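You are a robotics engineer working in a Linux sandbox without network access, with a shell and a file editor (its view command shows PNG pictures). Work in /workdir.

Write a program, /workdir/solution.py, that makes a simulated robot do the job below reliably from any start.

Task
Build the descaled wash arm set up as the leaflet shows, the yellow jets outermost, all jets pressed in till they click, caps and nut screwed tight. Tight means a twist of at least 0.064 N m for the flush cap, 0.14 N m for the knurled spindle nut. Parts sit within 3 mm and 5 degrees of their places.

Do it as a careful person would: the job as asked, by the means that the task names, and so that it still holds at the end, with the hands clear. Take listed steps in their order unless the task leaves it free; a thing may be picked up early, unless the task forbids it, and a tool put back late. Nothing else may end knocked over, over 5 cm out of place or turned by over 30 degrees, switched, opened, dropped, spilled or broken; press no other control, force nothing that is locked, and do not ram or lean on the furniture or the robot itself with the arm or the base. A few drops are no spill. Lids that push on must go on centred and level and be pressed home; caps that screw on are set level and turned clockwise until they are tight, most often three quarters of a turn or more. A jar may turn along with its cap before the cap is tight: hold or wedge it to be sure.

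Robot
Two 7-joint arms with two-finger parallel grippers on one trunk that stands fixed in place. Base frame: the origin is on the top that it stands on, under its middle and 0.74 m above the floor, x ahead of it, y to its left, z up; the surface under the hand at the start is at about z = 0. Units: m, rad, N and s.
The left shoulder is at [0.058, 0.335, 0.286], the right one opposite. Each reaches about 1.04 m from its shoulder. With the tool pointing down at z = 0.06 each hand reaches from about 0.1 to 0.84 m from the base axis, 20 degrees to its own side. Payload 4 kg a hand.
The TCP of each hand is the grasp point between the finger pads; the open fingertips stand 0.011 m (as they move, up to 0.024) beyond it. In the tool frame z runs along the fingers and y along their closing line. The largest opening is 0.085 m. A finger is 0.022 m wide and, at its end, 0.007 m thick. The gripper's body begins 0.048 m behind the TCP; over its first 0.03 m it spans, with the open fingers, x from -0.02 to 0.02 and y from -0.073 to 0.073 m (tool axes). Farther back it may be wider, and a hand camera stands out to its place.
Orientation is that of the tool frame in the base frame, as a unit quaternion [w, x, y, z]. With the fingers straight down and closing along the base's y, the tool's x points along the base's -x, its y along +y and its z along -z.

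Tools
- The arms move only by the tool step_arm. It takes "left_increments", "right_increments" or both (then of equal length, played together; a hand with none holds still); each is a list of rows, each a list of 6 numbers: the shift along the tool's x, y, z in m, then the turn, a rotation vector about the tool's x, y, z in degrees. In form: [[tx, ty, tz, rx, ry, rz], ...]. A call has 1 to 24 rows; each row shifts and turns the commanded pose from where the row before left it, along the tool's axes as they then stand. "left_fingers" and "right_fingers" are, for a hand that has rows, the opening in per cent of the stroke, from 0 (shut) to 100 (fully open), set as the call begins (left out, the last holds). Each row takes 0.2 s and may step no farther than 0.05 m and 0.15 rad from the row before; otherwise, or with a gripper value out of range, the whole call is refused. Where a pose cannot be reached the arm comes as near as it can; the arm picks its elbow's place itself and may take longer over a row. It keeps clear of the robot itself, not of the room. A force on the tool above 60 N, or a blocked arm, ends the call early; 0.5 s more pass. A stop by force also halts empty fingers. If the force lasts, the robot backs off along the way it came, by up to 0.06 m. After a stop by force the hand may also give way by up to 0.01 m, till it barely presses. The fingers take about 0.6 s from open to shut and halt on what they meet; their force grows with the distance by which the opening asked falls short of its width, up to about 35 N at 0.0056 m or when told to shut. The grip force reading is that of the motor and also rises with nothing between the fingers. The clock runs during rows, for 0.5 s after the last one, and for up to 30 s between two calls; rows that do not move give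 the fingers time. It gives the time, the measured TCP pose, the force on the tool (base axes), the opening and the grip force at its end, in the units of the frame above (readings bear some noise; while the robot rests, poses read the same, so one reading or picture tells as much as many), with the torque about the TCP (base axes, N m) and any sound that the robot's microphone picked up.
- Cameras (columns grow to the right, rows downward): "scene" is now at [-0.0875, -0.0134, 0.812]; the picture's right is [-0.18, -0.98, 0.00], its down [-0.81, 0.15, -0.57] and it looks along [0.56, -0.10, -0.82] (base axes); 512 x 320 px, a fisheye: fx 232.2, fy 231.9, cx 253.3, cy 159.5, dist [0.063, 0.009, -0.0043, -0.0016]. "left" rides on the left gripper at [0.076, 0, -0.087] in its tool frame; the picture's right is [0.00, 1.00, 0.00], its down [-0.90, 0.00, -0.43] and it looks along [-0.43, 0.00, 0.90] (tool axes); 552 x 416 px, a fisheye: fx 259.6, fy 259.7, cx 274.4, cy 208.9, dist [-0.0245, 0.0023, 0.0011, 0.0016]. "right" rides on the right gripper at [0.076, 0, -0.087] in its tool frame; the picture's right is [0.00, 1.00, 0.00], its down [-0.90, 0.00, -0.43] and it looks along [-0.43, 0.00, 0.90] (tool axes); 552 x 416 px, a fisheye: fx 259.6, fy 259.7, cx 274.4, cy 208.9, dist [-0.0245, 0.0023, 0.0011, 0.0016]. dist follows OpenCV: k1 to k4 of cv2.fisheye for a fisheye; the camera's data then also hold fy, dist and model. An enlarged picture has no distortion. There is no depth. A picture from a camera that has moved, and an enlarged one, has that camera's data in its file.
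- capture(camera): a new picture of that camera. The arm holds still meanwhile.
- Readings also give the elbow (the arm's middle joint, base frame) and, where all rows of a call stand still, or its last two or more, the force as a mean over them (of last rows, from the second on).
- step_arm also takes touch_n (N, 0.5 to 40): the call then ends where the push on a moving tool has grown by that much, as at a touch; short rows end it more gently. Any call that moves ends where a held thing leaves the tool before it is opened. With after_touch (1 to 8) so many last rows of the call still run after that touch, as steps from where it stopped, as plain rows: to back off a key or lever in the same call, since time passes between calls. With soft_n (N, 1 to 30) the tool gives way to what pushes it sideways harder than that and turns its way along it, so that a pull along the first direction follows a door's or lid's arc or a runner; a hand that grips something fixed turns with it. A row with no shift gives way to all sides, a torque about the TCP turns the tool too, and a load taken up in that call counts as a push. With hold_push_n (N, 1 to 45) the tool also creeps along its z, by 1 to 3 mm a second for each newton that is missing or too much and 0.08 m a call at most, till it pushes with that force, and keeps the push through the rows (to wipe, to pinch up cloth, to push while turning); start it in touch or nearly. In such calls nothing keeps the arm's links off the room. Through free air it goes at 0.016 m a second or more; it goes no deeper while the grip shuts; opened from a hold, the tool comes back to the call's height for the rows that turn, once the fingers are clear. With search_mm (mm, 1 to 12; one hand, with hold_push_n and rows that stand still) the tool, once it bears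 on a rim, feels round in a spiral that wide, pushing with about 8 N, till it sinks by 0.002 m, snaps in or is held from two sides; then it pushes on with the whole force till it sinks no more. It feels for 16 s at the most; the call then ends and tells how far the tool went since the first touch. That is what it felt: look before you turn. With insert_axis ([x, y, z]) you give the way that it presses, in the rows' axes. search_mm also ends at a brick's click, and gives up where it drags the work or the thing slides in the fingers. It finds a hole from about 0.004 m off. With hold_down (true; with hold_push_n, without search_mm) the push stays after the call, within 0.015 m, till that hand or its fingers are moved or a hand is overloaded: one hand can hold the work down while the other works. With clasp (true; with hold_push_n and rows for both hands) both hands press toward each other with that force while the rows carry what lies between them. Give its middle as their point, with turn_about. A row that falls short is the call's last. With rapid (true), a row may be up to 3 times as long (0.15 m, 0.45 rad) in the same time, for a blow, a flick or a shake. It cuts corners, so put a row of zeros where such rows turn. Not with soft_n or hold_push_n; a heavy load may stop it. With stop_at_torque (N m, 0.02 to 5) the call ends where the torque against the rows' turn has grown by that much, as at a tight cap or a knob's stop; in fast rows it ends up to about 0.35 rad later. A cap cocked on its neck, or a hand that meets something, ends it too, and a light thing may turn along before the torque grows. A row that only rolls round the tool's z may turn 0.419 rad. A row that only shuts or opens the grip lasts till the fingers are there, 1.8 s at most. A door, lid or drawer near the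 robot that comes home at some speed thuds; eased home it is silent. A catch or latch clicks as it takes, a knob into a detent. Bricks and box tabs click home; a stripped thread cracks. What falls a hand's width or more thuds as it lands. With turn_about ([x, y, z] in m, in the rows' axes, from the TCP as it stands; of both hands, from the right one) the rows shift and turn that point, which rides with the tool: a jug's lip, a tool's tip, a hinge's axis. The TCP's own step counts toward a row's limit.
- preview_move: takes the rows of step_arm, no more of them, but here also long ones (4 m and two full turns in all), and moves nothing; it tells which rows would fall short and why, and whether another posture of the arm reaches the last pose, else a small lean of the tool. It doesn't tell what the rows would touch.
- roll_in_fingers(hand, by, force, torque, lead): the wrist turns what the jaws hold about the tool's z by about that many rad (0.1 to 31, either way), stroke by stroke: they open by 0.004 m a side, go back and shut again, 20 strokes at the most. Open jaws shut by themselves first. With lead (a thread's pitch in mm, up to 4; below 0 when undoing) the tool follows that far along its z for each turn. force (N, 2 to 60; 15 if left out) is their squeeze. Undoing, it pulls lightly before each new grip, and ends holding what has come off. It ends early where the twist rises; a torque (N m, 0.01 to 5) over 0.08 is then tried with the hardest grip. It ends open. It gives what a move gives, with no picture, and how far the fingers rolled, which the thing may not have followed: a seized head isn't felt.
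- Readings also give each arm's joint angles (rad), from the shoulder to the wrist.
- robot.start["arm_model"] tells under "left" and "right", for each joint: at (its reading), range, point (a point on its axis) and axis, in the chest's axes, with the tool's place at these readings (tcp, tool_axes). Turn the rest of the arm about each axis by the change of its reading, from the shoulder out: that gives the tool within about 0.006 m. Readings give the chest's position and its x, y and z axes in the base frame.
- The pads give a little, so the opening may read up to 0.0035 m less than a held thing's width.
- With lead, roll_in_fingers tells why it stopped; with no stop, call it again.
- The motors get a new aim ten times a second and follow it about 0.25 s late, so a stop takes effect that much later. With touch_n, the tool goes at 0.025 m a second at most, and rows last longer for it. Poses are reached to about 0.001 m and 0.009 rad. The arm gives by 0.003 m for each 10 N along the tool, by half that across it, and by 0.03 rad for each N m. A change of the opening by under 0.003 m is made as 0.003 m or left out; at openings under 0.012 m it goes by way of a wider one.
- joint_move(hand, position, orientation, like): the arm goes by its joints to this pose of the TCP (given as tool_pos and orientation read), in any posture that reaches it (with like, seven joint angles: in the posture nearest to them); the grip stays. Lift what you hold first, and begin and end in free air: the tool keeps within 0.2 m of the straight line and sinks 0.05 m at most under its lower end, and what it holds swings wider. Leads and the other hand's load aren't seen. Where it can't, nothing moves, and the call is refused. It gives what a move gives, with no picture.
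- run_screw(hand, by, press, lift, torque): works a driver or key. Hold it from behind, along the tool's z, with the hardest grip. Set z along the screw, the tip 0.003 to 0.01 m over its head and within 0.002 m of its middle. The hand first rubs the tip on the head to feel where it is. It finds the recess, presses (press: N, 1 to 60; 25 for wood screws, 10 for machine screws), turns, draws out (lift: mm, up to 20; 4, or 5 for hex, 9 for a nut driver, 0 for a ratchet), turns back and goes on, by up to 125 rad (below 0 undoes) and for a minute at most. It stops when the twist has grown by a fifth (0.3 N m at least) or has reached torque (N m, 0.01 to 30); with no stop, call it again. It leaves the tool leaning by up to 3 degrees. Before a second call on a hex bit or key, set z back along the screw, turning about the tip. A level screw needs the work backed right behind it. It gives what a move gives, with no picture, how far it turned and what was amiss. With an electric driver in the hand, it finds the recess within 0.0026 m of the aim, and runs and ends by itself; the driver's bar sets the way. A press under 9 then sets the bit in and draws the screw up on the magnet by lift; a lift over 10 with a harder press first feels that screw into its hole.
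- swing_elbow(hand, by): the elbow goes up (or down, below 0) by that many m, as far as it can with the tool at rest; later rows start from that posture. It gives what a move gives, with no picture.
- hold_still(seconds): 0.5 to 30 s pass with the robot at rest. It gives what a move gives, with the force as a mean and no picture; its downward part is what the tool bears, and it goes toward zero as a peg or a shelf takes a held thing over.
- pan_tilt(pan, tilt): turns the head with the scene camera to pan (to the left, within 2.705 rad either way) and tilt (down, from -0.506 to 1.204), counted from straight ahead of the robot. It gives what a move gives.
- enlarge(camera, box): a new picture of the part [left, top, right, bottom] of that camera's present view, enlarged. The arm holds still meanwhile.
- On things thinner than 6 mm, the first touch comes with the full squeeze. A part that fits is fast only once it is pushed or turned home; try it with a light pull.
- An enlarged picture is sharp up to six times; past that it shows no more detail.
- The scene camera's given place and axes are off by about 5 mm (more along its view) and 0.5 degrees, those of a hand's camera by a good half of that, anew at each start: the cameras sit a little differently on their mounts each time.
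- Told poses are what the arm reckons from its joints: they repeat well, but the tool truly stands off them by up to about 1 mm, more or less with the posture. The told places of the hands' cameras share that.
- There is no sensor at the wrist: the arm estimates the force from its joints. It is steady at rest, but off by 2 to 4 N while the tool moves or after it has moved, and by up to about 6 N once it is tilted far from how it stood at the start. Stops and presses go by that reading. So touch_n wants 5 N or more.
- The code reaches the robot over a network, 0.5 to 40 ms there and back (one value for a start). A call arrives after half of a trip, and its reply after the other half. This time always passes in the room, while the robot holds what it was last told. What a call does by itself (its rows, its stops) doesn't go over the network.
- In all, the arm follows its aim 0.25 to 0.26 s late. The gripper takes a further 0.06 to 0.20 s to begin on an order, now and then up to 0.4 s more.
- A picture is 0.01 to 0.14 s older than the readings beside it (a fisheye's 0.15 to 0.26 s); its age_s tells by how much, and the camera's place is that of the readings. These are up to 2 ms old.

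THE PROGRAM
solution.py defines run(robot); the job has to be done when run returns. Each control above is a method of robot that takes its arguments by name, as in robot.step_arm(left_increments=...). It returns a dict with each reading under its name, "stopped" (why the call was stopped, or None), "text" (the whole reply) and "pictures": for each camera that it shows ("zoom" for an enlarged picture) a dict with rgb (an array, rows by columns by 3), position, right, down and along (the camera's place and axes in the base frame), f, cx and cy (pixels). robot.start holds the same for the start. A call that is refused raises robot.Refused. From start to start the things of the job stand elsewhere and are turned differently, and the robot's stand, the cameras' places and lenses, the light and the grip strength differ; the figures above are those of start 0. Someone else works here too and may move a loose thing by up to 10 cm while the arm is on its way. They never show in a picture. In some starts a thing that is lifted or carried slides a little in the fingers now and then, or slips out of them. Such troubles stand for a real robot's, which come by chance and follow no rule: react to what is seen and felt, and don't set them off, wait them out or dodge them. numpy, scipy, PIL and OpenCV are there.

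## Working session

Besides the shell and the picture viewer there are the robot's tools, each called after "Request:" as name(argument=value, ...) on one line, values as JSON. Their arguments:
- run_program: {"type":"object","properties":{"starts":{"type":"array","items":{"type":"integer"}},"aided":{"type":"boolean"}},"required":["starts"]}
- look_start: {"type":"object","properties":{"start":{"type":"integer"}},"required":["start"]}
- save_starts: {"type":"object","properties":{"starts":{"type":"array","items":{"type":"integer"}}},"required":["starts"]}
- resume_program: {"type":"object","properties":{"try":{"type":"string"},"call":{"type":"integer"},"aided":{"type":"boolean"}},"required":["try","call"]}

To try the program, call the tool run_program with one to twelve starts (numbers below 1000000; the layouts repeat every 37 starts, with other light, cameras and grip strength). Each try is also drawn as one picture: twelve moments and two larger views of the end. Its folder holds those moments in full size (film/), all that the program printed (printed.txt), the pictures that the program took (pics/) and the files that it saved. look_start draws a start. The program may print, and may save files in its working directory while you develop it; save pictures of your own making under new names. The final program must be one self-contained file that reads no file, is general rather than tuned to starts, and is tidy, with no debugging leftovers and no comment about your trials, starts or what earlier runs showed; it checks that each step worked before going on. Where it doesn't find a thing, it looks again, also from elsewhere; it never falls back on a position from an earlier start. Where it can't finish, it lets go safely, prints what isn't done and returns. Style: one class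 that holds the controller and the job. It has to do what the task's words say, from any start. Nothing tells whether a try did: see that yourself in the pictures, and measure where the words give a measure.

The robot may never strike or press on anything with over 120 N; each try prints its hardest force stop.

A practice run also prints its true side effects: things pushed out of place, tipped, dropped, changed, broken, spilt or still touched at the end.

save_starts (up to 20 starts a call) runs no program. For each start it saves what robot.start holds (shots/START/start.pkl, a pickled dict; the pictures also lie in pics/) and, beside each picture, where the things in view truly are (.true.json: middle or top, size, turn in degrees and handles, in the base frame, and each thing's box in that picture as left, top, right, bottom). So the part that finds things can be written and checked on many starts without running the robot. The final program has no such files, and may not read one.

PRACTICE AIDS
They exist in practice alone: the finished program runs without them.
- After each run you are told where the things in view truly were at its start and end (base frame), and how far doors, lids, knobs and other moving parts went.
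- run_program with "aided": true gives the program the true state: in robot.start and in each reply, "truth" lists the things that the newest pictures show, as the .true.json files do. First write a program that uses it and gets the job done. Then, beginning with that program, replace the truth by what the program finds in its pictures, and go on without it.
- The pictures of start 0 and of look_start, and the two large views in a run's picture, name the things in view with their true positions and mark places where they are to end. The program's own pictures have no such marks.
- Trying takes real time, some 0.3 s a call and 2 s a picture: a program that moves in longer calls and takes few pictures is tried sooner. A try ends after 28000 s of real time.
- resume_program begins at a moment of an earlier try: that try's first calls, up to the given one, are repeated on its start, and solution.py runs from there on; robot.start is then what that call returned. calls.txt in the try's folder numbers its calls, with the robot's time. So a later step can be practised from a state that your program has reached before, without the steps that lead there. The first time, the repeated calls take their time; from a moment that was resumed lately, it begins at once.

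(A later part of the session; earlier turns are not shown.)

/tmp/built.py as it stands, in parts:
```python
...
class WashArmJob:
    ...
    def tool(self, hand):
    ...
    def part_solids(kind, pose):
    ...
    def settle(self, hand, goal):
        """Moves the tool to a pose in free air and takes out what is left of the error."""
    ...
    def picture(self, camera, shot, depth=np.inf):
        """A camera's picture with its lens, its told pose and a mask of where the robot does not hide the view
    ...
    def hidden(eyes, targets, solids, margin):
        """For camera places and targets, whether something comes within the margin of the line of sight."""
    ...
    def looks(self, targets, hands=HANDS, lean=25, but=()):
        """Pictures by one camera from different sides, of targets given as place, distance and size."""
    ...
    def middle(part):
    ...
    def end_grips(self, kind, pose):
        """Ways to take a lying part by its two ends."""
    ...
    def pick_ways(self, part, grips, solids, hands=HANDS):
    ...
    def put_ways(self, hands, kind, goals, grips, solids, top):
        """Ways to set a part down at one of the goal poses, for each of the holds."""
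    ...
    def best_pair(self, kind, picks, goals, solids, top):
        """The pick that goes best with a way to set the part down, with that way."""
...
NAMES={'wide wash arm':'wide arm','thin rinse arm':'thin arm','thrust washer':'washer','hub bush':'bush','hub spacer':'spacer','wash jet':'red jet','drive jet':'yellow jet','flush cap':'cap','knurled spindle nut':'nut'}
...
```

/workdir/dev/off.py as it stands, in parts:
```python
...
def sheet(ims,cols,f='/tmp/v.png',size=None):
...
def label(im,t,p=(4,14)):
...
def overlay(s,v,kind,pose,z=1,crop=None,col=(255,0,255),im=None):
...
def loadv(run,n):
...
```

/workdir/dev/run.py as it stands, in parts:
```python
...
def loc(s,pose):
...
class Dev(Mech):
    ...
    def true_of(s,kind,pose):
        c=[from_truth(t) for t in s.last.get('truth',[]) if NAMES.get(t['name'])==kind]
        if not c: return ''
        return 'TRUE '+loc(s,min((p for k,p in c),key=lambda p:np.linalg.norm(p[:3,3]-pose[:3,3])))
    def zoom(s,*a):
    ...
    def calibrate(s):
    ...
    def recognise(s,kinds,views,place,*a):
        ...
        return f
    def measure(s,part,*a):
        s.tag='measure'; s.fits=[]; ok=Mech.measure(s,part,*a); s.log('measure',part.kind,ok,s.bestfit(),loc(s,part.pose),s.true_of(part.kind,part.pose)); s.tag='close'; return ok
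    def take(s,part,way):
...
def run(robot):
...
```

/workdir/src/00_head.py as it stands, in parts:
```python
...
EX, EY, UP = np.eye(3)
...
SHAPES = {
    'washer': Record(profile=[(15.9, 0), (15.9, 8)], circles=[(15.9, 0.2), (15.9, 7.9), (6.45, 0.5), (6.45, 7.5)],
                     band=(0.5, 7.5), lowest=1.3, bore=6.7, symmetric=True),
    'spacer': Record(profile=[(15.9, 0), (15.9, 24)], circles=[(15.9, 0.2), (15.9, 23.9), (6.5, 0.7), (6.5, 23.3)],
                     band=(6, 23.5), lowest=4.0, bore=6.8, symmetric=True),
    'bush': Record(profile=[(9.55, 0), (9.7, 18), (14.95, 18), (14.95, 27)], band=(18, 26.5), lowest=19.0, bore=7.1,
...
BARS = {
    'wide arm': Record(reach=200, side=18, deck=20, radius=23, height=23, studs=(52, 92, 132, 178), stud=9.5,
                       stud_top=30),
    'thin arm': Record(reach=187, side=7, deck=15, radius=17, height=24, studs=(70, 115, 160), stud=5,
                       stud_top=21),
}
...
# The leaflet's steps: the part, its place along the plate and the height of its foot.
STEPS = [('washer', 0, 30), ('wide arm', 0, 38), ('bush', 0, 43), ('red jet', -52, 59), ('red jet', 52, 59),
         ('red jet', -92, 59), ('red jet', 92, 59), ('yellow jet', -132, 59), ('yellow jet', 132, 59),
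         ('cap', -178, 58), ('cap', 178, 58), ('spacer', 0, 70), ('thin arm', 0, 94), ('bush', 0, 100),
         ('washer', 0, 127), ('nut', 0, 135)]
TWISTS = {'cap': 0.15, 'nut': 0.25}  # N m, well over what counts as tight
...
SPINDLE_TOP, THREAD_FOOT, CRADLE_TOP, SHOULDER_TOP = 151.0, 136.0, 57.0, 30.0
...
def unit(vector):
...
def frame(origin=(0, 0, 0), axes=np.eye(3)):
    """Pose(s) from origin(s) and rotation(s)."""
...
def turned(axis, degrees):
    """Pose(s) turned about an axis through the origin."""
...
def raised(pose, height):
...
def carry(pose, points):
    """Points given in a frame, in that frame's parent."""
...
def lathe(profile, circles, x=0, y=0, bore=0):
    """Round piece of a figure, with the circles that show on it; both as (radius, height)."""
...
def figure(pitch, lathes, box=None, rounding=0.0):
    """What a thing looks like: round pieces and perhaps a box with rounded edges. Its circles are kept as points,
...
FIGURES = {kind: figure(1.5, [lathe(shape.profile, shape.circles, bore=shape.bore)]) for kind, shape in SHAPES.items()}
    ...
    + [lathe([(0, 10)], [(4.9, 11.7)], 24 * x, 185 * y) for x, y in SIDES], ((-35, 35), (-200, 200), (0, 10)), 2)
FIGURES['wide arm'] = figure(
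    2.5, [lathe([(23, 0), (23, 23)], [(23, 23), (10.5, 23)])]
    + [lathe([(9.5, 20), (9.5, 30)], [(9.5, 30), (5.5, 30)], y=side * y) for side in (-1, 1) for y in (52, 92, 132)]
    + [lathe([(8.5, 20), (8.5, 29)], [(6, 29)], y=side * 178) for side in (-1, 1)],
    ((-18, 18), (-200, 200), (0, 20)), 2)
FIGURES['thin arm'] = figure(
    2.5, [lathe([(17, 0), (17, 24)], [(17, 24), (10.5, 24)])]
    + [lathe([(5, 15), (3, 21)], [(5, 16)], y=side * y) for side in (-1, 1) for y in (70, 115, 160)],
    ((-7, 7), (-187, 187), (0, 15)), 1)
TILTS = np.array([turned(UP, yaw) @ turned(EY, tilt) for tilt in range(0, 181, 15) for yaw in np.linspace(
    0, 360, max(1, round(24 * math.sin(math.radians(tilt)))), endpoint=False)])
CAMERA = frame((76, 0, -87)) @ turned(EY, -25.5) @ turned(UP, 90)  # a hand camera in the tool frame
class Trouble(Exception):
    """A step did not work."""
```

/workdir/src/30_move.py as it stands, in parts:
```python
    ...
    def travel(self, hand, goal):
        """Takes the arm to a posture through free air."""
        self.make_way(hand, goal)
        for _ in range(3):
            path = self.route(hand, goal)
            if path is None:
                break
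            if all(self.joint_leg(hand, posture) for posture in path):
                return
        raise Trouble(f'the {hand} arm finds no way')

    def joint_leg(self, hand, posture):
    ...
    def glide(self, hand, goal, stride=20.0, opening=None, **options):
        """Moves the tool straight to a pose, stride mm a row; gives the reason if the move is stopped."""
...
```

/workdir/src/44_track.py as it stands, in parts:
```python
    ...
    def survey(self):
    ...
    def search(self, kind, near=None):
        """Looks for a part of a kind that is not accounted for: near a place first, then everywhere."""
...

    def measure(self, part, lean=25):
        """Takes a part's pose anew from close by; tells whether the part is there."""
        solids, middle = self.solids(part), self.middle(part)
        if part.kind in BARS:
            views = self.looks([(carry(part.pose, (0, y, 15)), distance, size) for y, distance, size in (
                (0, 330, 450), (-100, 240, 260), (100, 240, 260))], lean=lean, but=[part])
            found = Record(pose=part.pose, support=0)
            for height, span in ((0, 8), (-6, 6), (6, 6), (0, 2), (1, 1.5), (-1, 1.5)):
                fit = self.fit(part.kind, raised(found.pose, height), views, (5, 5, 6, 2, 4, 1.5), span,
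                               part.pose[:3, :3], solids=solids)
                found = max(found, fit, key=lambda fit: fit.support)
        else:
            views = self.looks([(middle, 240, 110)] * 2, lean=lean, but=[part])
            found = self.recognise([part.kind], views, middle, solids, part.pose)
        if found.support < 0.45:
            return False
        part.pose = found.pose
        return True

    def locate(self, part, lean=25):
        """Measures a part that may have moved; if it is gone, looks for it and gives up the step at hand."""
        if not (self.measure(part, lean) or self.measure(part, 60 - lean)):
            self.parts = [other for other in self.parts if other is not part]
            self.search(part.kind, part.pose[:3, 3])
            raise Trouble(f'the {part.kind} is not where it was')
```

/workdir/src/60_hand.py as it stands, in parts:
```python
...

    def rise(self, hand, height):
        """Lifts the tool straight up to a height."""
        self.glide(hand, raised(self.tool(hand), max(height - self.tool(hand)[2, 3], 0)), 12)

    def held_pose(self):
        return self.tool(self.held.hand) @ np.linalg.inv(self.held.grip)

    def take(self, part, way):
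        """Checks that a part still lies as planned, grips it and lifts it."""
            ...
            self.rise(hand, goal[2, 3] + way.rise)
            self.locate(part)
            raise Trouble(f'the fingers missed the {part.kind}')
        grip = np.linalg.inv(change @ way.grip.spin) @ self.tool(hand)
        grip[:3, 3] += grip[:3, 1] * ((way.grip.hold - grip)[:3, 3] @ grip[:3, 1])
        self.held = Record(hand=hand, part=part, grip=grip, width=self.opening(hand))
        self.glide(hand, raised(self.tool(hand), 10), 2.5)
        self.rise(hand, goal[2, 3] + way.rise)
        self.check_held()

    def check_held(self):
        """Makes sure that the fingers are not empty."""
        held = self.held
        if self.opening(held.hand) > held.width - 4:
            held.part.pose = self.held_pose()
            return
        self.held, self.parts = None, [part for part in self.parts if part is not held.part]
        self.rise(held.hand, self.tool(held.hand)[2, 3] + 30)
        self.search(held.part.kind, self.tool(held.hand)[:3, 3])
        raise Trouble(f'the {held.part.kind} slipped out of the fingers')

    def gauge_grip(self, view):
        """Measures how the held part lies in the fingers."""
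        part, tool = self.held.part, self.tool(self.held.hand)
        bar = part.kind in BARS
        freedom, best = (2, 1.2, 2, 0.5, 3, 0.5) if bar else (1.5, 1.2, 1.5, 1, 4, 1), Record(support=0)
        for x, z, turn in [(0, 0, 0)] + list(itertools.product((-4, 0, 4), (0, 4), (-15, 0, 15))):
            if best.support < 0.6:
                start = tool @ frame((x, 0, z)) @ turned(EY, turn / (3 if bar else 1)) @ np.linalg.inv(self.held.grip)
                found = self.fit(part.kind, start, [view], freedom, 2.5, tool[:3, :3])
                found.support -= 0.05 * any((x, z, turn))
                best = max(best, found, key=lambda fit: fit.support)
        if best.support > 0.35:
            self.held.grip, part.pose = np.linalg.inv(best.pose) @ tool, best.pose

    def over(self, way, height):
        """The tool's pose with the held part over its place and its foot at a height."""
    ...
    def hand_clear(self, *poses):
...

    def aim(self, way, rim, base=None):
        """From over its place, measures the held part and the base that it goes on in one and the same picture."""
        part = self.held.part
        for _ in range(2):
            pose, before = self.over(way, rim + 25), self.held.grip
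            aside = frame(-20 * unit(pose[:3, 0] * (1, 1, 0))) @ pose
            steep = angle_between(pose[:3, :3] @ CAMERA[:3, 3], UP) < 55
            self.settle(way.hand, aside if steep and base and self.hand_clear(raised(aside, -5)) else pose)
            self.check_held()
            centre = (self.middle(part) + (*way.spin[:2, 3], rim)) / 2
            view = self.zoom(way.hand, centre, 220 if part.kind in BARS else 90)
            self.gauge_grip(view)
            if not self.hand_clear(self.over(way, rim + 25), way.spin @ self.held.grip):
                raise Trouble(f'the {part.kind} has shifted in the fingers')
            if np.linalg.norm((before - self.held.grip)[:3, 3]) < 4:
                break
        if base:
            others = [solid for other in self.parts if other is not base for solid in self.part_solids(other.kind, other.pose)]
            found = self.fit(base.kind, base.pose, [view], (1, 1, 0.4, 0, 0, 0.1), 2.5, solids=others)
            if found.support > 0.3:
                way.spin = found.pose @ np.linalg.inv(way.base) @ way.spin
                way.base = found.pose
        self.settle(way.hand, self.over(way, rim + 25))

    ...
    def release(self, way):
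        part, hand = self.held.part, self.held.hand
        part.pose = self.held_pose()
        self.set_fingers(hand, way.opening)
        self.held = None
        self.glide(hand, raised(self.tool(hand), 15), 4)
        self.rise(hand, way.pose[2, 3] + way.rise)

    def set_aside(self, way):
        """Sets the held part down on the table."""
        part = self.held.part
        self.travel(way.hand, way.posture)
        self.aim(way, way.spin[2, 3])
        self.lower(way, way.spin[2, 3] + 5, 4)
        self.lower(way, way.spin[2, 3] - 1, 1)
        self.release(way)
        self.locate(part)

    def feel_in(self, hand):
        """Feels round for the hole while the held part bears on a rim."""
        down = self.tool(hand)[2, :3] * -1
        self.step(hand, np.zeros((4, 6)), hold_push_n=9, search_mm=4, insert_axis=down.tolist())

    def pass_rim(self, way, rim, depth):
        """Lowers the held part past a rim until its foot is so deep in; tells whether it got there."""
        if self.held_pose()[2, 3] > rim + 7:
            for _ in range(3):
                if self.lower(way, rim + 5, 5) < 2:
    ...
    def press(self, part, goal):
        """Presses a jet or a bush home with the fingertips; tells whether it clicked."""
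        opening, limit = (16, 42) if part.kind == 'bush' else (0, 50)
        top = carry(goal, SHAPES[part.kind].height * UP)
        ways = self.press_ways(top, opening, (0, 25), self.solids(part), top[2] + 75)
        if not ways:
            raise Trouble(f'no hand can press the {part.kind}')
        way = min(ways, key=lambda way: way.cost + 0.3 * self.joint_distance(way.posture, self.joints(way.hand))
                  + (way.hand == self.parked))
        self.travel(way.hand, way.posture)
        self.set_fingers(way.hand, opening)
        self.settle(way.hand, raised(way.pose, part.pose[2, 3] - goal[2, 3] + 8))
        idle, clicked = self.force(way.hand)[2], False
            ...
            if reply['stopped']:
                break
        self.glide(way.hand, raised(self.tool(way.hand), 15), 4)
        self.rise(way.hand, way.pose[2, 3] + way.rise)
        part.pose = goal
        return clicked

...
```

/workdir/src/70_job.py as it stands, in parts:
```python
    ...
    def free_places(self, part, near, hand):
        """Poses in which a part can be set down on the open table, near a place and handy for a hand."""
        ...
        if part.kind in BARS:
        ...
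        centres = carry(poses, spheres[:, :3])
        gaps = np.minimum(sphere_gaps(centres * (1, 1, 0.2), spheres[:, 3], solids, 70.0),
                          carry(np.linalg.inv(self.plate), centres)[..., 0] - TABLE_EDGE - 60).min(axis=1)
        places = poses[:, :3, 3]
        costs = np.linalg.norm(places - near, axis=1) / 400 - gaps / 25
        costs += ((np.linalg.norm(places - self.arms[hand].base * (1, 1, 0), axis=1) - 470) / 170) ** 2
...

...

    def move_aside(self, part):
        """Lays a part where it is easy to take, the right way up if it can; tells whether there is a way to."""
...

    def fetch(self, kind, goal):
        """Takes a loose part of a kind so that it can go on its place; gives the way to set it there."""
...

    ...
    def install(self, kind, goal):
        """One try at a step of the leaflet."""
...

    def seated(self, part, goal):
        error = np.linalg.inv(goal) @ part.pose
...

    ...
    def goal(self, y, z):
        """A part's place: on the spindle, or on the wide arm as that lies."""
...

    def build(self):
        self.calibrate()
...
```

```bash
cd /workdir; cat > dev/ed.py <<'E'
import os; os.chdir('/workdir')
def sub(p,a,b):
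    t=open(p).read(); assert t.count(a)==1,(p,a,t.count(a)); open(p,'w').write(t.replace(a,b))
def between(p,a,b,new):
    t=open(p).read(); i=t.index(a); j=t.index(b,i) if b else len(t); open(p,'w').write(t[:i]+new+t[j:])
E
cat > /tmp/e.py <<'E'
from ed import *
between('src/00_head.py',"FIGURES['wide arm'] =","TILTS =","""FIGURES['wide arm'] = figure(
    2.5, [lathe([(22.8, 0), (22.8, 23)], [(22.8, 23), (10.5, 23)])]
    + [lathe([(9.3, 20), (9.3, 29.4)], [(9.3, 29.4), (5.3, 28.8)], y=side * y, bore=7)
       for side in (-1, 1) for y in (52, 92, 132)]
    + [lathe([(8.5, 20), (8.5, 29)], [(5.5, 29)], y=side * 178) for side in (-1, 1)],
    ((-18, 18), (-199.5, 199.5), (1, 19.5)), 3)
FIGURES['thin arm'] = figure(
    2.5, [lathe([(16.8, 0), (16.8, 23.6)], [(16.8, 23.6), (10.8, 23.6)])]
    + [lathe([(4.6, 17.8), (2, 23.8)], [(4.6, 18.8)], y=side * y) for side in (-1, 1) for y in (70, 115, 160)],
    ((-8, 8), (-187.5, 187.5), (2, 14)), 2)
""")
sub('src/00_head.py',"reach=187, side=7,","reach=188, side=8,")
sub('src/44_track.py',"if found.support < 0.45:","if found.support < (0.38 if part.kind in BARS else 0.5):")
sub('src/60_hand.py',"self.solids(part), top[2] + 75)","self.solids(part), SPINDLE_TOP + 50)")
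between('src/60_hand.py',"    def aim(self","            self.check_held()\n            centre",'''    def sidestep(self, way, rim):
        """A tool pose over the held part's place from which the camera sees that place past the part."""
        pose, kind = self.over(way, rim + 25), self.held.part.kind
        ahead = unit(pose[:3, 1 if kind in BARS else 0] * (1, 1, 0))
        for shift in (55, -55) if kind in BARS else (0, 15, 25, 35, 45):
            aside = frame(-shift * ahead) @ pose
            solids = self.part_solids(kind, aside @ np.linalg.inv(self.held.grip))
            if self.hand_clear(raised(aside, -5)) and not self.hidden(
                    (aside @ CAMERA)[None, :3, 3], np.append(way.spin[:2, 3], rim), solids, 4.0)[0]:
                return aside
        return pose

    def aim(self, way, rim, base=None):
        """From over its place, measures the held part and the base that it goes on in one and the same picture."""
        part = self.held.part
        for _ in range(2):
            before = self.held.grip
            self.settle(way.hand, self.sidestep(way, rim) if base else self.over(way, rim + 25))
''')
sub('src/60_hand.py',"220 if part.kind in BARS else 90)","220 if part.kind in BARS else 100)")
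sub('src/60_hand.py',"""        freedom, best = (2, 1.2, 2, 0.5, 3, 0.5) if bar else (1.5, 1.2, 1.5, 1, 4, 1), Record(support=0)""","""        freedom, best = (2, 1.2, 2, 0.5, 3, 0.5) if bar else (1.5, 1.2, 1.5, 1, 4, 1), Record(support=0)""")
sub('src/60_hand.py',"if best.support < 0.6:","if best.support < (0.5 if bar else 0.6):")
sub('src/70_job.py',"""solids, 70.0),""","""solids, 45.0),""")
sub('src/70_job.py',"np.linalg.norm(places - near, axis=1) / 400 - gaps / 25","np.linalg.norm(places - near, axis=1) / 200 - gaps / 15")
sub('dev/run.py',"""        return 'TRUE '+loc(s,min((p for k,p in c),key=lambda p:np.linalg.norm(p[:3,3]-pose[:3,3])))""","""        k=min(range(len(c)),key=lambda k:np.linalg.norm(c[k][1][:3,3]-pose[:3,3]))
        return 'TRUE '+loc(s,c[k][1])+str([t for t in s.last['truth'] if NAMES.get(t['name'])==kind][k]['foot_top_z'])""")
E
./pp /tmp/e.py; ls runs/025_start0/state*; cp -r shots/0 /tmp/ 2>/dev/null; ./mk 025_start0 394
```

```text
runs/025_start0/state_0200.pkl
runs/025_start0/state_0247.pkl
runs/025_start0/state_0394.pkl
runs/025_start0/state_0464.pkl
```

Request:
resume_program(try="025_start0", call=394, aided=true)

```text
start 0: the program ran to its end; ended at 998 s after 189 calls; force stops 0; side effects: wa arm is still touched; wa bush1 is still touched; picture: runs/026_start0/film.png
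truly, at the start (base frame, m): wide wash arm middle [0.373, -0.03, 0.029], turned -93.0 degrees; thin rinse arm middle [0.443, -0.034, 0.026], turned -93.0 degrees; thrust washer middle [0.531, 0.34, 0.004], turned -180.0 degrees; thrust washer middle [0.171, 0.4, 0.004], turned 118.0 degrees; hub bush middle [0.406, 0.424, 0.014], turned 34.0 degrees; hub bush middle [0.238, 0.294, 0.022], turned 85.0 degrees; hub spacer middle [0.567, 0.177, 0.012], turned 72.0 degrees; drive jet middle [0.163, -0.09, 0.01], turned -24.0 degrees; wash jet middle [0.259, -0.137, 0.02], turned 116.0 degrees; wash jet middle [0.453, -0.434, 0.01], turned 115.0 degrees; wash jet middle [0.254, -0.205, 0.02], turned -86.0 degrees; wash jet middle [0.251, -0.057, 0.02], turned 156.0 degrees; drive jet middle [0.39, -0.314, 0.018], turned -131.0 degrees; flush cap middle [0.403, -0.429, 0.009], turned 18.0 degrees; flush cap middle [0.315, -0.443, 0.009], turned 100.0 degrees; knurled spindle nut middle [0.1, 0.07, 0.011], turned 51.0 degrees
truly, at the end (base frame, m): wide wash arm middle [0.109, 0.004, 0.021], turned 137.0 degrees; thin rinse arm middle [0.443, -0.034, 0.026], turned -93.0 degrees; thrust washer middle [0.26, -0.02, 0.034], turned -45.0 degrees; hub bush middle [0.109, 0.004, 0.026], turned -136.0 degrees; hub spacer middle [0.567, 0.177, 0.012], turned 72.0 degrees; wash jet middle [0.099, -0.157, 0.01], turned 120.0 degrees; wash jet middle [0.453, -0.434, 0.01], turned 115.0 degrees; wash jet middle [-0.027, -0.091, 0.01], turned -58.0 degrees; drive jet middle [0.39, -0.314, 0.018], turned -131.0 degrees; flush cap middle [0.403, -0.429, 0.009], turned 18.0 degrees; flush cap middle [0.315, -0.443, 0.009], turned 100.0 degrees; knurled spindle nut middle [0.1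, 0.07, 0.011], turned 51.0 degrees; blue arm rest middle [0.405, -0.031, 0.007], turned -93.0 degrees; blue jet board middle [0.345, -0.32, 0.01], turned -90.0 degrees; blue hub board middle [0.345, 0.28, 0.012], turned -90.0 degrees
] pressed False 80.2:-1 78.0:0 76.8:0 74.5:1 73.3:1 73.3:6 73.2:10 73.2:13 73.2:17 73.1:22 73.0:26 72.9:29 72.9:34 72.9:38 72.8:43
[565 966] measure bush True sup 0.54 v[90, 91] (-0.1 1.9 88.6|-0.02 -0.04 -1.00 y75.20) TRUE (-0.0 1.7 44.5|0.00 0.00 1.00 y-0.05)[0.044, 0.071]
trying again: the bush does not sit right
[565 966] === STEP bush (0.0 -0.0 43.0|0.00 0.00 1.00 y0.00) cpu 11
[565 966] ASIDE bush (-0.1 1.9 88.6|-0.02 -0.04 -1.00 y75.20)
[565 966] take bush left (135, 0) open 45.9 cost 2.3 (-0.1 1.9 88.6|-0.02 -0.04 -1.00 y75.20)
[577 986]    hover fit 0.52 [92] [ 0.22  0.1  -0.01] gap 30.0
[579 995] JOINT STOP stopped (left hand): the held thing left the tool; the commanded pose is now the measured one
[579 995] TEXT stopped (left hand): the held thing left the tool; the commanded pose is now the measured one
Traceback (most recent call last):
  File "solution.py", line 1815, in run
    try: s.build(); s.log('DONE')
         ~~~~~~~^^
  File "solution.py", line 1709, in build
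    self.install(kind, self.goal(y, z))
    ~~~~~~~~~~~~^^^^^^^^^^^^^^^^^^^^^^^
  File "solution.py", line 1804, in install
    return Mech.install(s,kind,goal)
           ~~~~~~~~~~~~^^^^^^^^^^^^^
  File "solution.py", line 1664, in install
    way = self.fetch(kind, goal)
  File "solution.py", line 1647, in fetch
    if not any(self.move_aside(part) for part in loose):
           ~~~^^^^^^^^^^^^^^^^^^^^^^^^^^^^^^^^^^^^^^^^^
  File "solution.py", line 1647, in <genexpr>
    if not any(self.move_aside(part) for part in loose):
               ~~~~~~~~~~~~~~~^^^^^^
  File "solution.py", line 1798, in move_aside
    s.log('ASIDE',part.kind,loc(s,part.pose)); r=Mech.move_aside(s,part); s.log('aside done',r); return r
                                                 ~~~~~~~~~~~~~~~^^^^^^^^
  File "solution.py", line 1632, in move_aside
    self.set_aside(put)
    ~~~~~~~~~~~~~~^^^^^
  File "solution.py", line 1486, in set_aside
    self.aim(way, way.spin[2, 3])
    ~~~~~~~~^^^^^^^^^^^^^^^^^^^^^
  File "solution.py", line 1786, in aim
    s.tag='aim'; Mech.aim(s,way,rim,base)
                 ~~~~~~~~^^^^^^^^^^^^^^^^
  File "solution.py", line 1451, in aim
    self.settle(way.hand, self.sidestep(way, rim) if base else self.over(way, rim + 25))
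    ~~~~~~~~~~~^^^^^^^^^^^^^^^^^^^^^^^^^^^^^^^^^^^^^^^^^^^^^^^^^^^^^^^^^^^^^^^^^^^^^^^^^
  File "solution.py", line 650, in settle
    raise Trouble(f'the {hand} hand falls short')
<run_path>.Trouble: the left hand falls short
[583 998] FAILED
```

```bash
cd /workdir; head -32 runs/026_start0/printed.txt | cut -c1-260; cat > /tmp/a.py <<'E'
from off import *
ims=[]
for n in range(79,93):
    s,v=loadv('026',n); im=v.rgb.copy()
    if v.held:
        im=overlay(s,v,v.held.part.kind,v.tool@np.linalg.inv(v.held.grip),im=im); im=overlay(s,v,'plate',s.plate,im=im,col=(0,255,0))
    else: im=overlay(s,v,'bush',raised(s.plate,44),im=im)
    im[v.free==0]=im[v.free==0]*0.7+(0,0,60)
    ims.append(label(im,n))
sheet(ims,5,size=360)
E
./pp /tmp/a.py
```

```text
[394 724] === STEP bush (0.0 -0.0 43.0|0.00 0.00 1.00 y0.00) cpu 0
[394 724] take bush left (35, 0) open 45.9 cost 2.0 (-22.0 314.2 7.9|0.00 -0.00 1.00 y-88.84)
[411 755]    hover fit 0.84 [78] [0.15 0.16 0.01] gap 30.0
[417 761]    grip sup 0.84 v[79] 1 moved [0.75 0.85 0.8 ] [ 0.16 -0.08  0.11] (-19.9 -13.0 175.3|-0.00 -0.00 1.00 y29.97) TRUE (-20.0 -12.3 175.5|0.00 0.00 1.00 y-0.05)[0.176, 0.203]
[420 763]    base 0.77 (0.3 -0.0 -0.1|0.00 0.00 1.00 y-0.05) spin (0.3 -0.0 42.9|0.00 0.00 1.00 y29.90)
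[421 764]    lower to 156.0 left -0.6 (-0.0 -0.1 155.3|-0.00 0.01 1.00 y30.00) F [ 1.  -0.6 -1.2] 
[425 769]    lower to 145.0 left 0.7 (0.8 -0.1 145.7|0.01 0.01 1.00 y29.44) F [ 1.1  0.8 -2.1] 
[426 770]    lower to 141.0 left -0.5 (0.9 -0.3 140.5|0.01 0.00 1.00 y29.47) F [ 2.3  0.7 -2.5] 
[427 772]    lower to 131.0 left 0.1 (0.3 0.1 131.1|0.01 0.01 1.00 y29.44) F [ 2.3  1.2 -1.6] 
[428 775]    lower to 69.0 left -0.4 (-0.0 0.0 68.6|0.01 0.00 1.00 y29.47) F [ 1.5 -0.2 -2.3] 
[429 777]    lower to 62.0 left 0.6 (0.2 0.4 62.6|0.01 0.00 1.00 y29.47) F [ 1.5 -0.2 -1.8] 
[430 779]    lower to 42.0 left 15.9 (-0.1 -0.1 57.9|0.01 0.00 1.00 y29.47) F [ 2.  -0.9 -1. ] stop
[461 808] TEXT stopped in row 4 (left hand): the held thing left the tool; the commanded pose is now the measured one
[462 810] pressed False 96.2:1 94.8:1 93.2:0 91.2:0 89.9:0 87.9:1 87.8:5 87.8:8 87.0:11 86.3:13 84.9:15 84.2:18 83.3:20 82.2:21 80.3:20 78.9:20 76.9:20 74.7:19 73.1:20 72.9:23 72.8:28 72.8:33 72.8:36 73.1:44
[469 822] measure bush True sup 0.51 v[80, 81] (0.1 -0.9 89.0|0.00 0.02 -1.00 y21.63) TRUE (-0.0 0.7 44.5|0.00 0.00 1.00 y-0.05)[0.044, 0.071]
trying again: the bush does not sit right
[469 822] === STEP bush (0.0 -0.0 43.0|0.00 0.00 1.00 y0.00) cpu 3
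[469 822] ASIDE bush (0.1 -0.9 89.0|0.00 0.02 -1.00 y21.63)
[469 822] take bush left (120, 0) open 45.9 cost 2.8 (0.1 -0.9 89.0|0.00 0.02 -1.00 y21.63)
[481 842]    hover fit 0.48 [82] [-0.47  0.1   0.02] gap 29.7
[483 847] JOINT STOP stopped (left hand): the held thing left the tool; the commanded pose is now the measured one
[483 847] TEXT heard: thud
[483 847] TEXT stopped (left hand): the held thing left the tool; the commanded pose is now the measured one
[497 868] sweep 3
[503 878] spot bush 0.83 [86, 87] (-118.0 -44.4 12.5|-0.03 0.01 1.00 y-0.05) TRUE (-118.4 -43.8 12.5|0.03 -0.02 1.00 y-43.05)[0.012, 0.04]
trying again: the bush slipped out of the fingers
[503 878] === STEP bush (0.0 -0.0 43.0|0.00 0.00 1.00 y0.00) cpu 8
[503 878] take bush left (35, 0) open 45.9 cost 2.0 (-118.0 -44.4 12.5|-0.03 0.01 1.00 y-0.05)
[515 897]    hover fit 0.76 [88] [-0.32  0.03 -0.07] gap 30.0
[521 903]    grip sup 0.83 v[89] 1 moved [ 0.5  -0.85  0.32] [-0.05  0.52 -0.04] (23.7 5.4 175.8|0.01 0.00 1.00 y14.90) TRUE (24.0 5.7 175.5|0.00 0.00 1.00 y-0.05)[0.176, 0.203]
[524 905]    base 0.28 (-0.2 0.1 0.0|0.00 0.00 1.00 y-0.03) spin (0.0 -0.0 43.0|0.00 0.00 1.00 y14.95)
[525 906]    lower to 156.0 left -0.2 (-0.3 -1.1 155.8|0.01 0.00 1.00 y14.90) F [-0.2  0.  -4.5] 
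```

View /tmp/v.png

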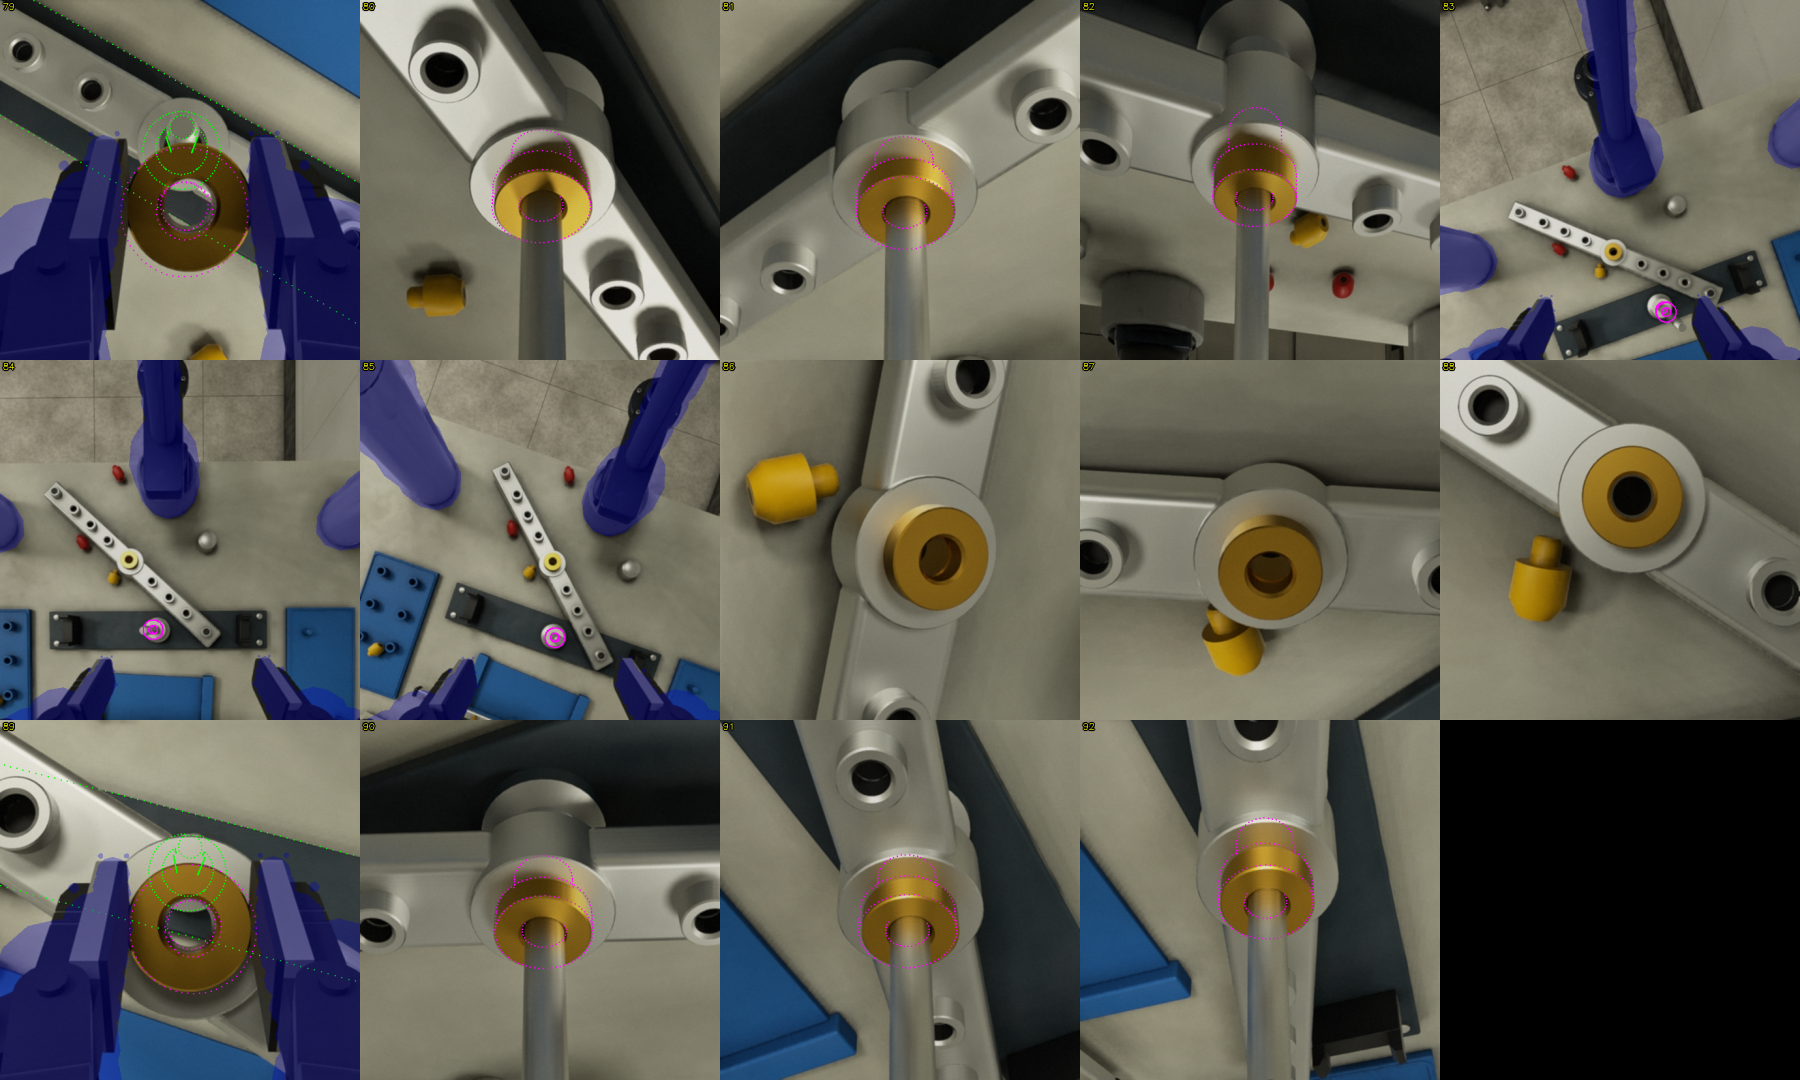

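```bash
cd /workdir; cat > /tmp/e.py <<'E'
from ed import *
between('src/00_head.py',"STEPS = [","TWISTS","""STEPS = [('washer', 0, 30), ('wide arm', 0, 38), ('bush', 0, 44), ('red jet', -52, 59), ('red jet', 52, 59),
         ('red jet', -92, 59), ('red jet', 92, 59), ('yellow jet', -132, 59), ('yellow jet', 132, 59),
         ('cap', -178, 58), ('cap', 178, 58), ('spacer', 0, 71), ('thin arm', 0, 95), ('bush', 0, 101),
         ('washer', 0, 128), ('nut', 0, 136)]
PRESSED = ('bush', 'red jet', 'yellow jet')
""")
sub('src/30_move.py',"""                return
        raise Trouble(f'the {hand} arm finds no way')""","""                return
            if self.held:
                self.check_held()
        raise Trouble(f'the {hand} arm finds no way')""")
between('src/60_hand.py',"    def rise(self","    def held_pose",'''    def rise(self, hand, height, stride=12):
        """Lifts the tool straight up to a height."""
        for _ in range(3):
            if self.tool(hand)[2, 3] < height - 2:
                self.glide(hand, raised(self.tool(hand), height - self.tool(hand)[2, 3]), stride)

''')
between('src/44_track.py',"    def measure(self","    def locate(",'''    def close_looks(self, part, lean):
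        if part.kind in BARS:
            return self.looks([(carry(part.pose, (0, y, 15)), distance, size) for y, distance, size in (
                (0, 330, 450), (-100, 240, 260), (100, 240, 260))], lean=lean, but=[part])
        return self.looks([(carry(part.pose, 0.7 * SHAPES[part.kind].height * UP), 240, 110)] * 2, lean=lean, but=[part])

    def measure(self, part, lean=25, fitted=False):
        """Takes a part's pose anew from close by; tells whether the part is there. fitted: it was set on its place,
        where it can be off in little but its height."""
        views, solids, found = self.close_looks(part, lean), self.solids(part), Record(pose=part.pose, support=0)
        if part.kind in BARS:
            for height, span in ((0, 8), (-6, 6), (6, 6), (0, 2), (1, 1.5), (-1, 1.5)):
                fit = self.fit(part.kind, raised(found.pose, height), views, (5, 5, 6, 2, 4, 1.5), span,
                               part.pose[:3, :3], solids=solids)
                found = max(found, fit, key=lambda fit: fit.support)
        elif fitted:
            found = max((self.fit(part.kind, raised(part.pose, height), views, (1.5, 1.5, 1.5, 2, 2, 0), solids=solids)
                         for height in (0, -2, 2, 4, 7, 11, 15)), key=lambda fit: fit.support)
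        else:
            found = self.recognise([part.kind], views, self.middle(part), solids, part.pose)
        if found.support < (0.38 if part.kind in BARS or fitted else 0.5):
            return False
        part.pose = found.pose
        return True

''')
between('src/44_track.py',"    def locate(",None,'''    def locate(self, part, fitted=False):
        """Measures a part that may have moved; if it is gone, looks for it and gives up the step at hand."""
        if not any(self.measure(part, lean, fitted) for lean in ((40, 25, 50) if fitted else (25, 40))):
            self.lose(part, part.pose[:3, 3])
            raise Trouble(f'the {part.kind} is not where it was')

    def lose(self, part, near):
        self.parts = [other for other in self.parts if other is not part]
        self.search(part.kind, near)
''')
sub('src/60_hand.py',"""        self.held, self.parts = None, [part for part in self.parts if part is not held.part]
        self.rise(held.hand, self.tool(held.hand)[2, 3] + 30)
        self.search(held.part.kind, self.tool(held.hand)[:3, 3])
""","""        self.held = None
        self.rise(held.hand, SPINDLE_TOP + 50)
        self.lose(held.part, self.tool(held.hand)[:3, 3])
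""")
sub('src/60_hand.py',"self.glide(hand, raised(self.tool(hand), 15), 4)\n        self.rise(hand, way.pose[2, 3] + way.rise)\n\n    def set_aside","self.rise(hand, self.tool(hand)[2, 3] + 15, 4)\n        self.rise(hand, way.pose[2, 3] + way.rise)\n\n    def set_aside")
sub('src/60_hand.py',"        self.glide(way.hand, raised(self.tool(way.hand), 15), 4)\n        self.rise(way.hand, way.pose[2, 3] + way.rise)\n        part.pose = goal","        self.rise(way.hand, self.tool(way.hand)[2, 3] + 20, 4)\n        self.rise(way.hand, way.pose[2, 3] + way.rise)\n        part.pose = goal")
between('src/70_job.py',"    def move_aside(","    def fetch(",'''    def stances(self, part, hand):
        """Lists of poses in which to lay a part aside: the right way up, or else lying."""
        places = self.free_places(part, part.pose[:3, 3], hand)
        stances = [places] if 'jet' not in part.kind or part.pose[2, 2] > 0.7 else []
        if part.kind in SHAPES:
            lying = frame((-SHAPES[part.kind].height / 2, 0, SHAPES[part.kind].radius)) @ turned(EY, 90)
            stances.append([place @ turned(UP, yaw) @ lying for place in places for yaw in range(0, 360, 30)])
        return stances if places else []

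    def move_aside(self, part):
        """Lays a part where it is easy to take; tells whether there is a way to."""
        solids, bar = self.solids(part), part.kind in BARS
        grips = self.grips(part.kind, part.pose, (0, 22) if bar else range(0, 181, 15), False)
        if not bar and abs(part.pose[2, 2]) < 0.5:
            grips += self.end_grips(part.kind, part.pose)
        picks = self.pick_ways(part, grips, solids)
        for goals in self.stances(part, picks[0].hand) if picks else ():
            _, pick, put = self.best_pair(part.kind, picks, goals, solids, 60)
            if pick:
                self.take(part, pick)
                self.set_aside(put)
                return True
        return False

    def put_back(self):
        """Lays aside the part that a failed step has left in the hand."""
        hand, part = self.held.hand, self.held.part
        self.check_held()
        self.rise(hand, self.tool(hand)[2, 3] + SPINDLE_TOP + 35 - part.pose[2, 3], 6)
        grip = Record(hold=self.held.grip, width=self.held.width + 1)
        for goals in self.stances(part, hand):
            for way in self.put_ways([hand], part.kind, goals, [grip], self.solids(), 60)[:1]:
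                return self.set_aside(way)
        raise Trouble(f'there is no room for the {part.kind}')

''')
between('src/70_job.py',"        self.release(way)\n        if kind == 'bush'","    def seated(",'''        self.release(way)
        for _ in range(3):
            if kind in PRESSED:
                self.press(part, goal)
            self.locate(part, fitted=True)
            if self.seated(part, goal) or kind not in PRESSED:
                break
        part.placed = kind in PRESSED or kind in TWISTS or self.seated(part, goal)
        if not self.seated(part, goal):
            raise Trouble(f'the {kind} does not sit right')

''')
between('src/70_job.py',"    def build(self",None,'''    def do_step(self, number):
        """Carries out a step of the leaflet, trying again after mishaps."""
        kind, y, z = STEPS[number]
        for _ in range(8):
            try:
                if self.held:
                    self.put_back()
                return self.install(kind, self.goal(y, z))
            except Trouble as trouble:
                print(f'{kind}: {trouble}')
                if sum(part.placed for part in self.parts) > number:
                    raise
        raise Trouble(f'the {kind} could not be fitted')

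    def build(self):
        self.calibrate()
        self.survey()
        for number in range(len(STEPS)):
            self.do_step(number)
''')
sub('dev/run.py',"def measure(s,part,*a):","def measure(s,part,*a,**k):")
sub('dev/run.py',"Mech.measure(s,part,*a);","Mech.measure(s,part,*a,**k);")
E
./pp /tmp/e.py; ./mk 025_start0 394
```

```text
(no output)
```

Request:
resume_program(try="025_start0", call=394, aided=true)

```text
start 0: the program ran to its end; ended at 2678 s after 1410 calls; force stops 0; side effects: none; picture: runs/027_start0/film.png
truly, at the start (base frame, m): wide wash arm middle [0.373, -0.03, 0.029], turned -93.0 degrees; thin rinse arm middle [0.443, -0.034, 0.026], turned -93.0 degrees; thrust washer middle [0.531, 0.34, 0.004], turned -180.0 degrees; thrust washer middle [0.171, 0.4, 0.004], turned 118.0 degrees; hub bush middle [0.406, 0.424, 0.014], turned 34.0 degrees; hub bush middle [0.238, 0.294, 0.022], turned 85.0 degrees; hub spacer middle [0.567, 0.177, 0.012], turned 72.0 degrees; drive jet middle [0.163, -0.09, 0.01], turned -24.0 degrees; wash jet middle [0.259, -0.137, 0.02], turned 116.0 degrees; wash jet middle [0.453, -0.434, 0.01], turned 115.0 degrees; wash jet middle [0.254, -0.205, 0.02], turned -86.0 degrees; wash jet middle [0.251, -0.057, 0.02], turned 156.0 degrees; drive jet middle [0.39, -0.314, 0.018], turned -131.0 degrees; flush cap middle [0.403, -0.429, 0.009], turned 18.0 degrees; flush cap middle [0.315, -0.443, 0.009], turned 100.0 degrees; knurled spindle nut middle [0.1, 0.07, 0.011], turned 51.0 degrees
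truly, at the end (base frame, m): wide wash arm middle [0.26, -0.02, 0.053], turned -90.0 degrees; thin rinse arm middle [0.443, -0.034, 0.026], turned -93.0 degrees; thrust washer middle [0.531, 0.34, 0.004], turned -180.0 degrees; hub bush middle [0.406, 0.424, 0.014], turned 34.0 degrees; hub bush middle [0.26, -0.021, 0.058], turned -5.0 degrees; hub spacer middle [0.567, 0.177, 0.012], turned 72.0 degrees; drive jet middle [0.261, 0.112, 0.072], turned 38.0 degrees; wash jet middle [0.26, -0.072, 0.072], turned -12.0 degrees; wash jet middle [0.26, -0.112, 0.072], turned -129.0 degrees; wash jet middle [0.26, 0.032, 0.072], turned 37.0 degrees; wash jet middle [0.26, 0.072, 0.072], turned -10.0 degrees; drive jet middle [0.259, -0.152, 0.072], turned -179.0 degrees; flush cap middle [0.44, -0.461, 0.009], turned 18.0 degrees; flush cap middle [0.36, -0.5, 0.009], turned 85.0 degrees; knurled spindle nut middle [0.1, 0.07, 0.011], turned 51.0 degrees; blue jet board middle [0.345, -0.32, 0.01], turned -90.0 degrees
 -0.29 -0.  ] (100.8 -479.7 24.1|0.00 0.00 1.00 y-29.94) TRUE (100.5 -478.4 25.0|0.00 0.00 1.00 y-0.05)[0.025, 0.043]
[1734 2582]    lower to 5.0 left 0.3 (100.1 -479.6 5.3|0.00 0.00 1.00 y-29.91) F [-1.8  0.8  3.4] 
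[1735 2584]    lower to -1.0 left 0.7 (100.2 -479.3 -0.3|0.00 0.00 1.00 y-30.05) F [0.5 0.5 5.7] 
[1744 2599] measure cap True sup 0.80 v[228, 229] (100.1 -479.5 0.0|-0.00 0.00 1.00 y-65.37) TRUE (99.5 -478.4 0.0|0.00 0.00 1.00 y-0.05)[0.0, 0.018]
[1744 2599] aside done True
[1744 2599] ASIDE cap (100.1 -479.5 0.0|-0.00 0.00 1.00 y-65.37)
[1744 2599] take cap right (0, 1) open 44.2 cost 0.4 (100.1 -479.5 0.0|-0.00 0.00 1.00 y-65.37)
[1756 2617]    hover fit 0.77 [230] [-0.04 -0.04 -0.07] gap 27.7
[1761 2620]    grip sup 0.82 v[231] 1 moved [-0.54 -0.2   0.36] [-0.1  -0.09  0.  ] (100.2 -479.9 24.5|0.00 -0.00 1.00 y74.95) TRUE (99.5 -479.4 25.0|0.00 0.00 1.00 y-0.05)[0.025, 0.043]
[1765 2623]    lower to 5.0 left 0.3 (100.0 -479.8 5.3|0.01 -0.00 1.00 y74.95) F [-1.1 -0.4  4. ] 
[1766 2625]    lower to -1.0 left 0.7 (100.2 -480.0 -0.3|0.00 -0.00 1.00 y74.95) F [-2.3 -0.4  3.7] 
[1775 2639] measure cap True sup 0.81 v[232, 233] (100.2 -480.3 -0.1|-0.00 0.00 1.00 y-0.05) TRUE (99.5 -479.4 0.0|0.00 0.00 1.00 y-0.05)[0.0, 0.018]
[1775 2639] aside done True
[1775 2639] ASIDE cap (100.2 -480.3 -0.1|-0.00 0.00 1.00 y-0.05)
[1775 2639] take cap right (0, 1) open 44.2 cost 0.4 (100.2 -480.3 -0.1|-0.00 0.00 1.00 y-0.05)
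[1787 2657]    hover fit 0.85 [234] [-0.17 -0.02 -0.05] gap 28.1
[1790 2658]    grip sup 0.76 v[235] 1 moved [-0.46 -0.21  0.1 ] [-0.   -0.46  0.  ] (99.6 -479.5 24.8|0.01 -0.00 1.00 y-30.05) TRUE (99.5 -478.4 25.0|0.00 0.00 1.00 y-0.05)[0.025, 0.043]
[1794 2662]    lower to 5.0 left 0.2 (100.1 -480.4 5.2|0.00 0.00 1.00 y-30.05) F [-1.1 -0.9  4. ] 
[1795 2664]    lower to -1.0 left 0.8 (100.1 -480.2 -0.2|0.00 0.00 1.00 y-30.05) F [-1.1  1.4  7.9] 
[1804 2678] measure cap True sup 0.82 v[236, 237] (100.5 -480.6 -0.6|0.00 0.00 1.00 y-2.36) TRUE (99.5 -479.4 0.0|0.00 0.00 1.00 y-0.05)[0.0, 0.018]
[1804 2678] aside done True
cap: no cap is found that a hand can take
Traceback (most recent call last):
  File "solution.py", line 1851, in run
    try: s.build(); s.log('DONE')
         ~~~~~~~^^
  File "solution.py", line 1750, in build
    self.do_step(number)
    ~~~~~~~~~~~~^^^^^^^^
  File "solution.py", line 1744, in do_step
    raise Trouble(f'the {kind} could not be fitted')
<run_path>.Trouble: the cap could not be fitted
[1804 2678] FAILED
```

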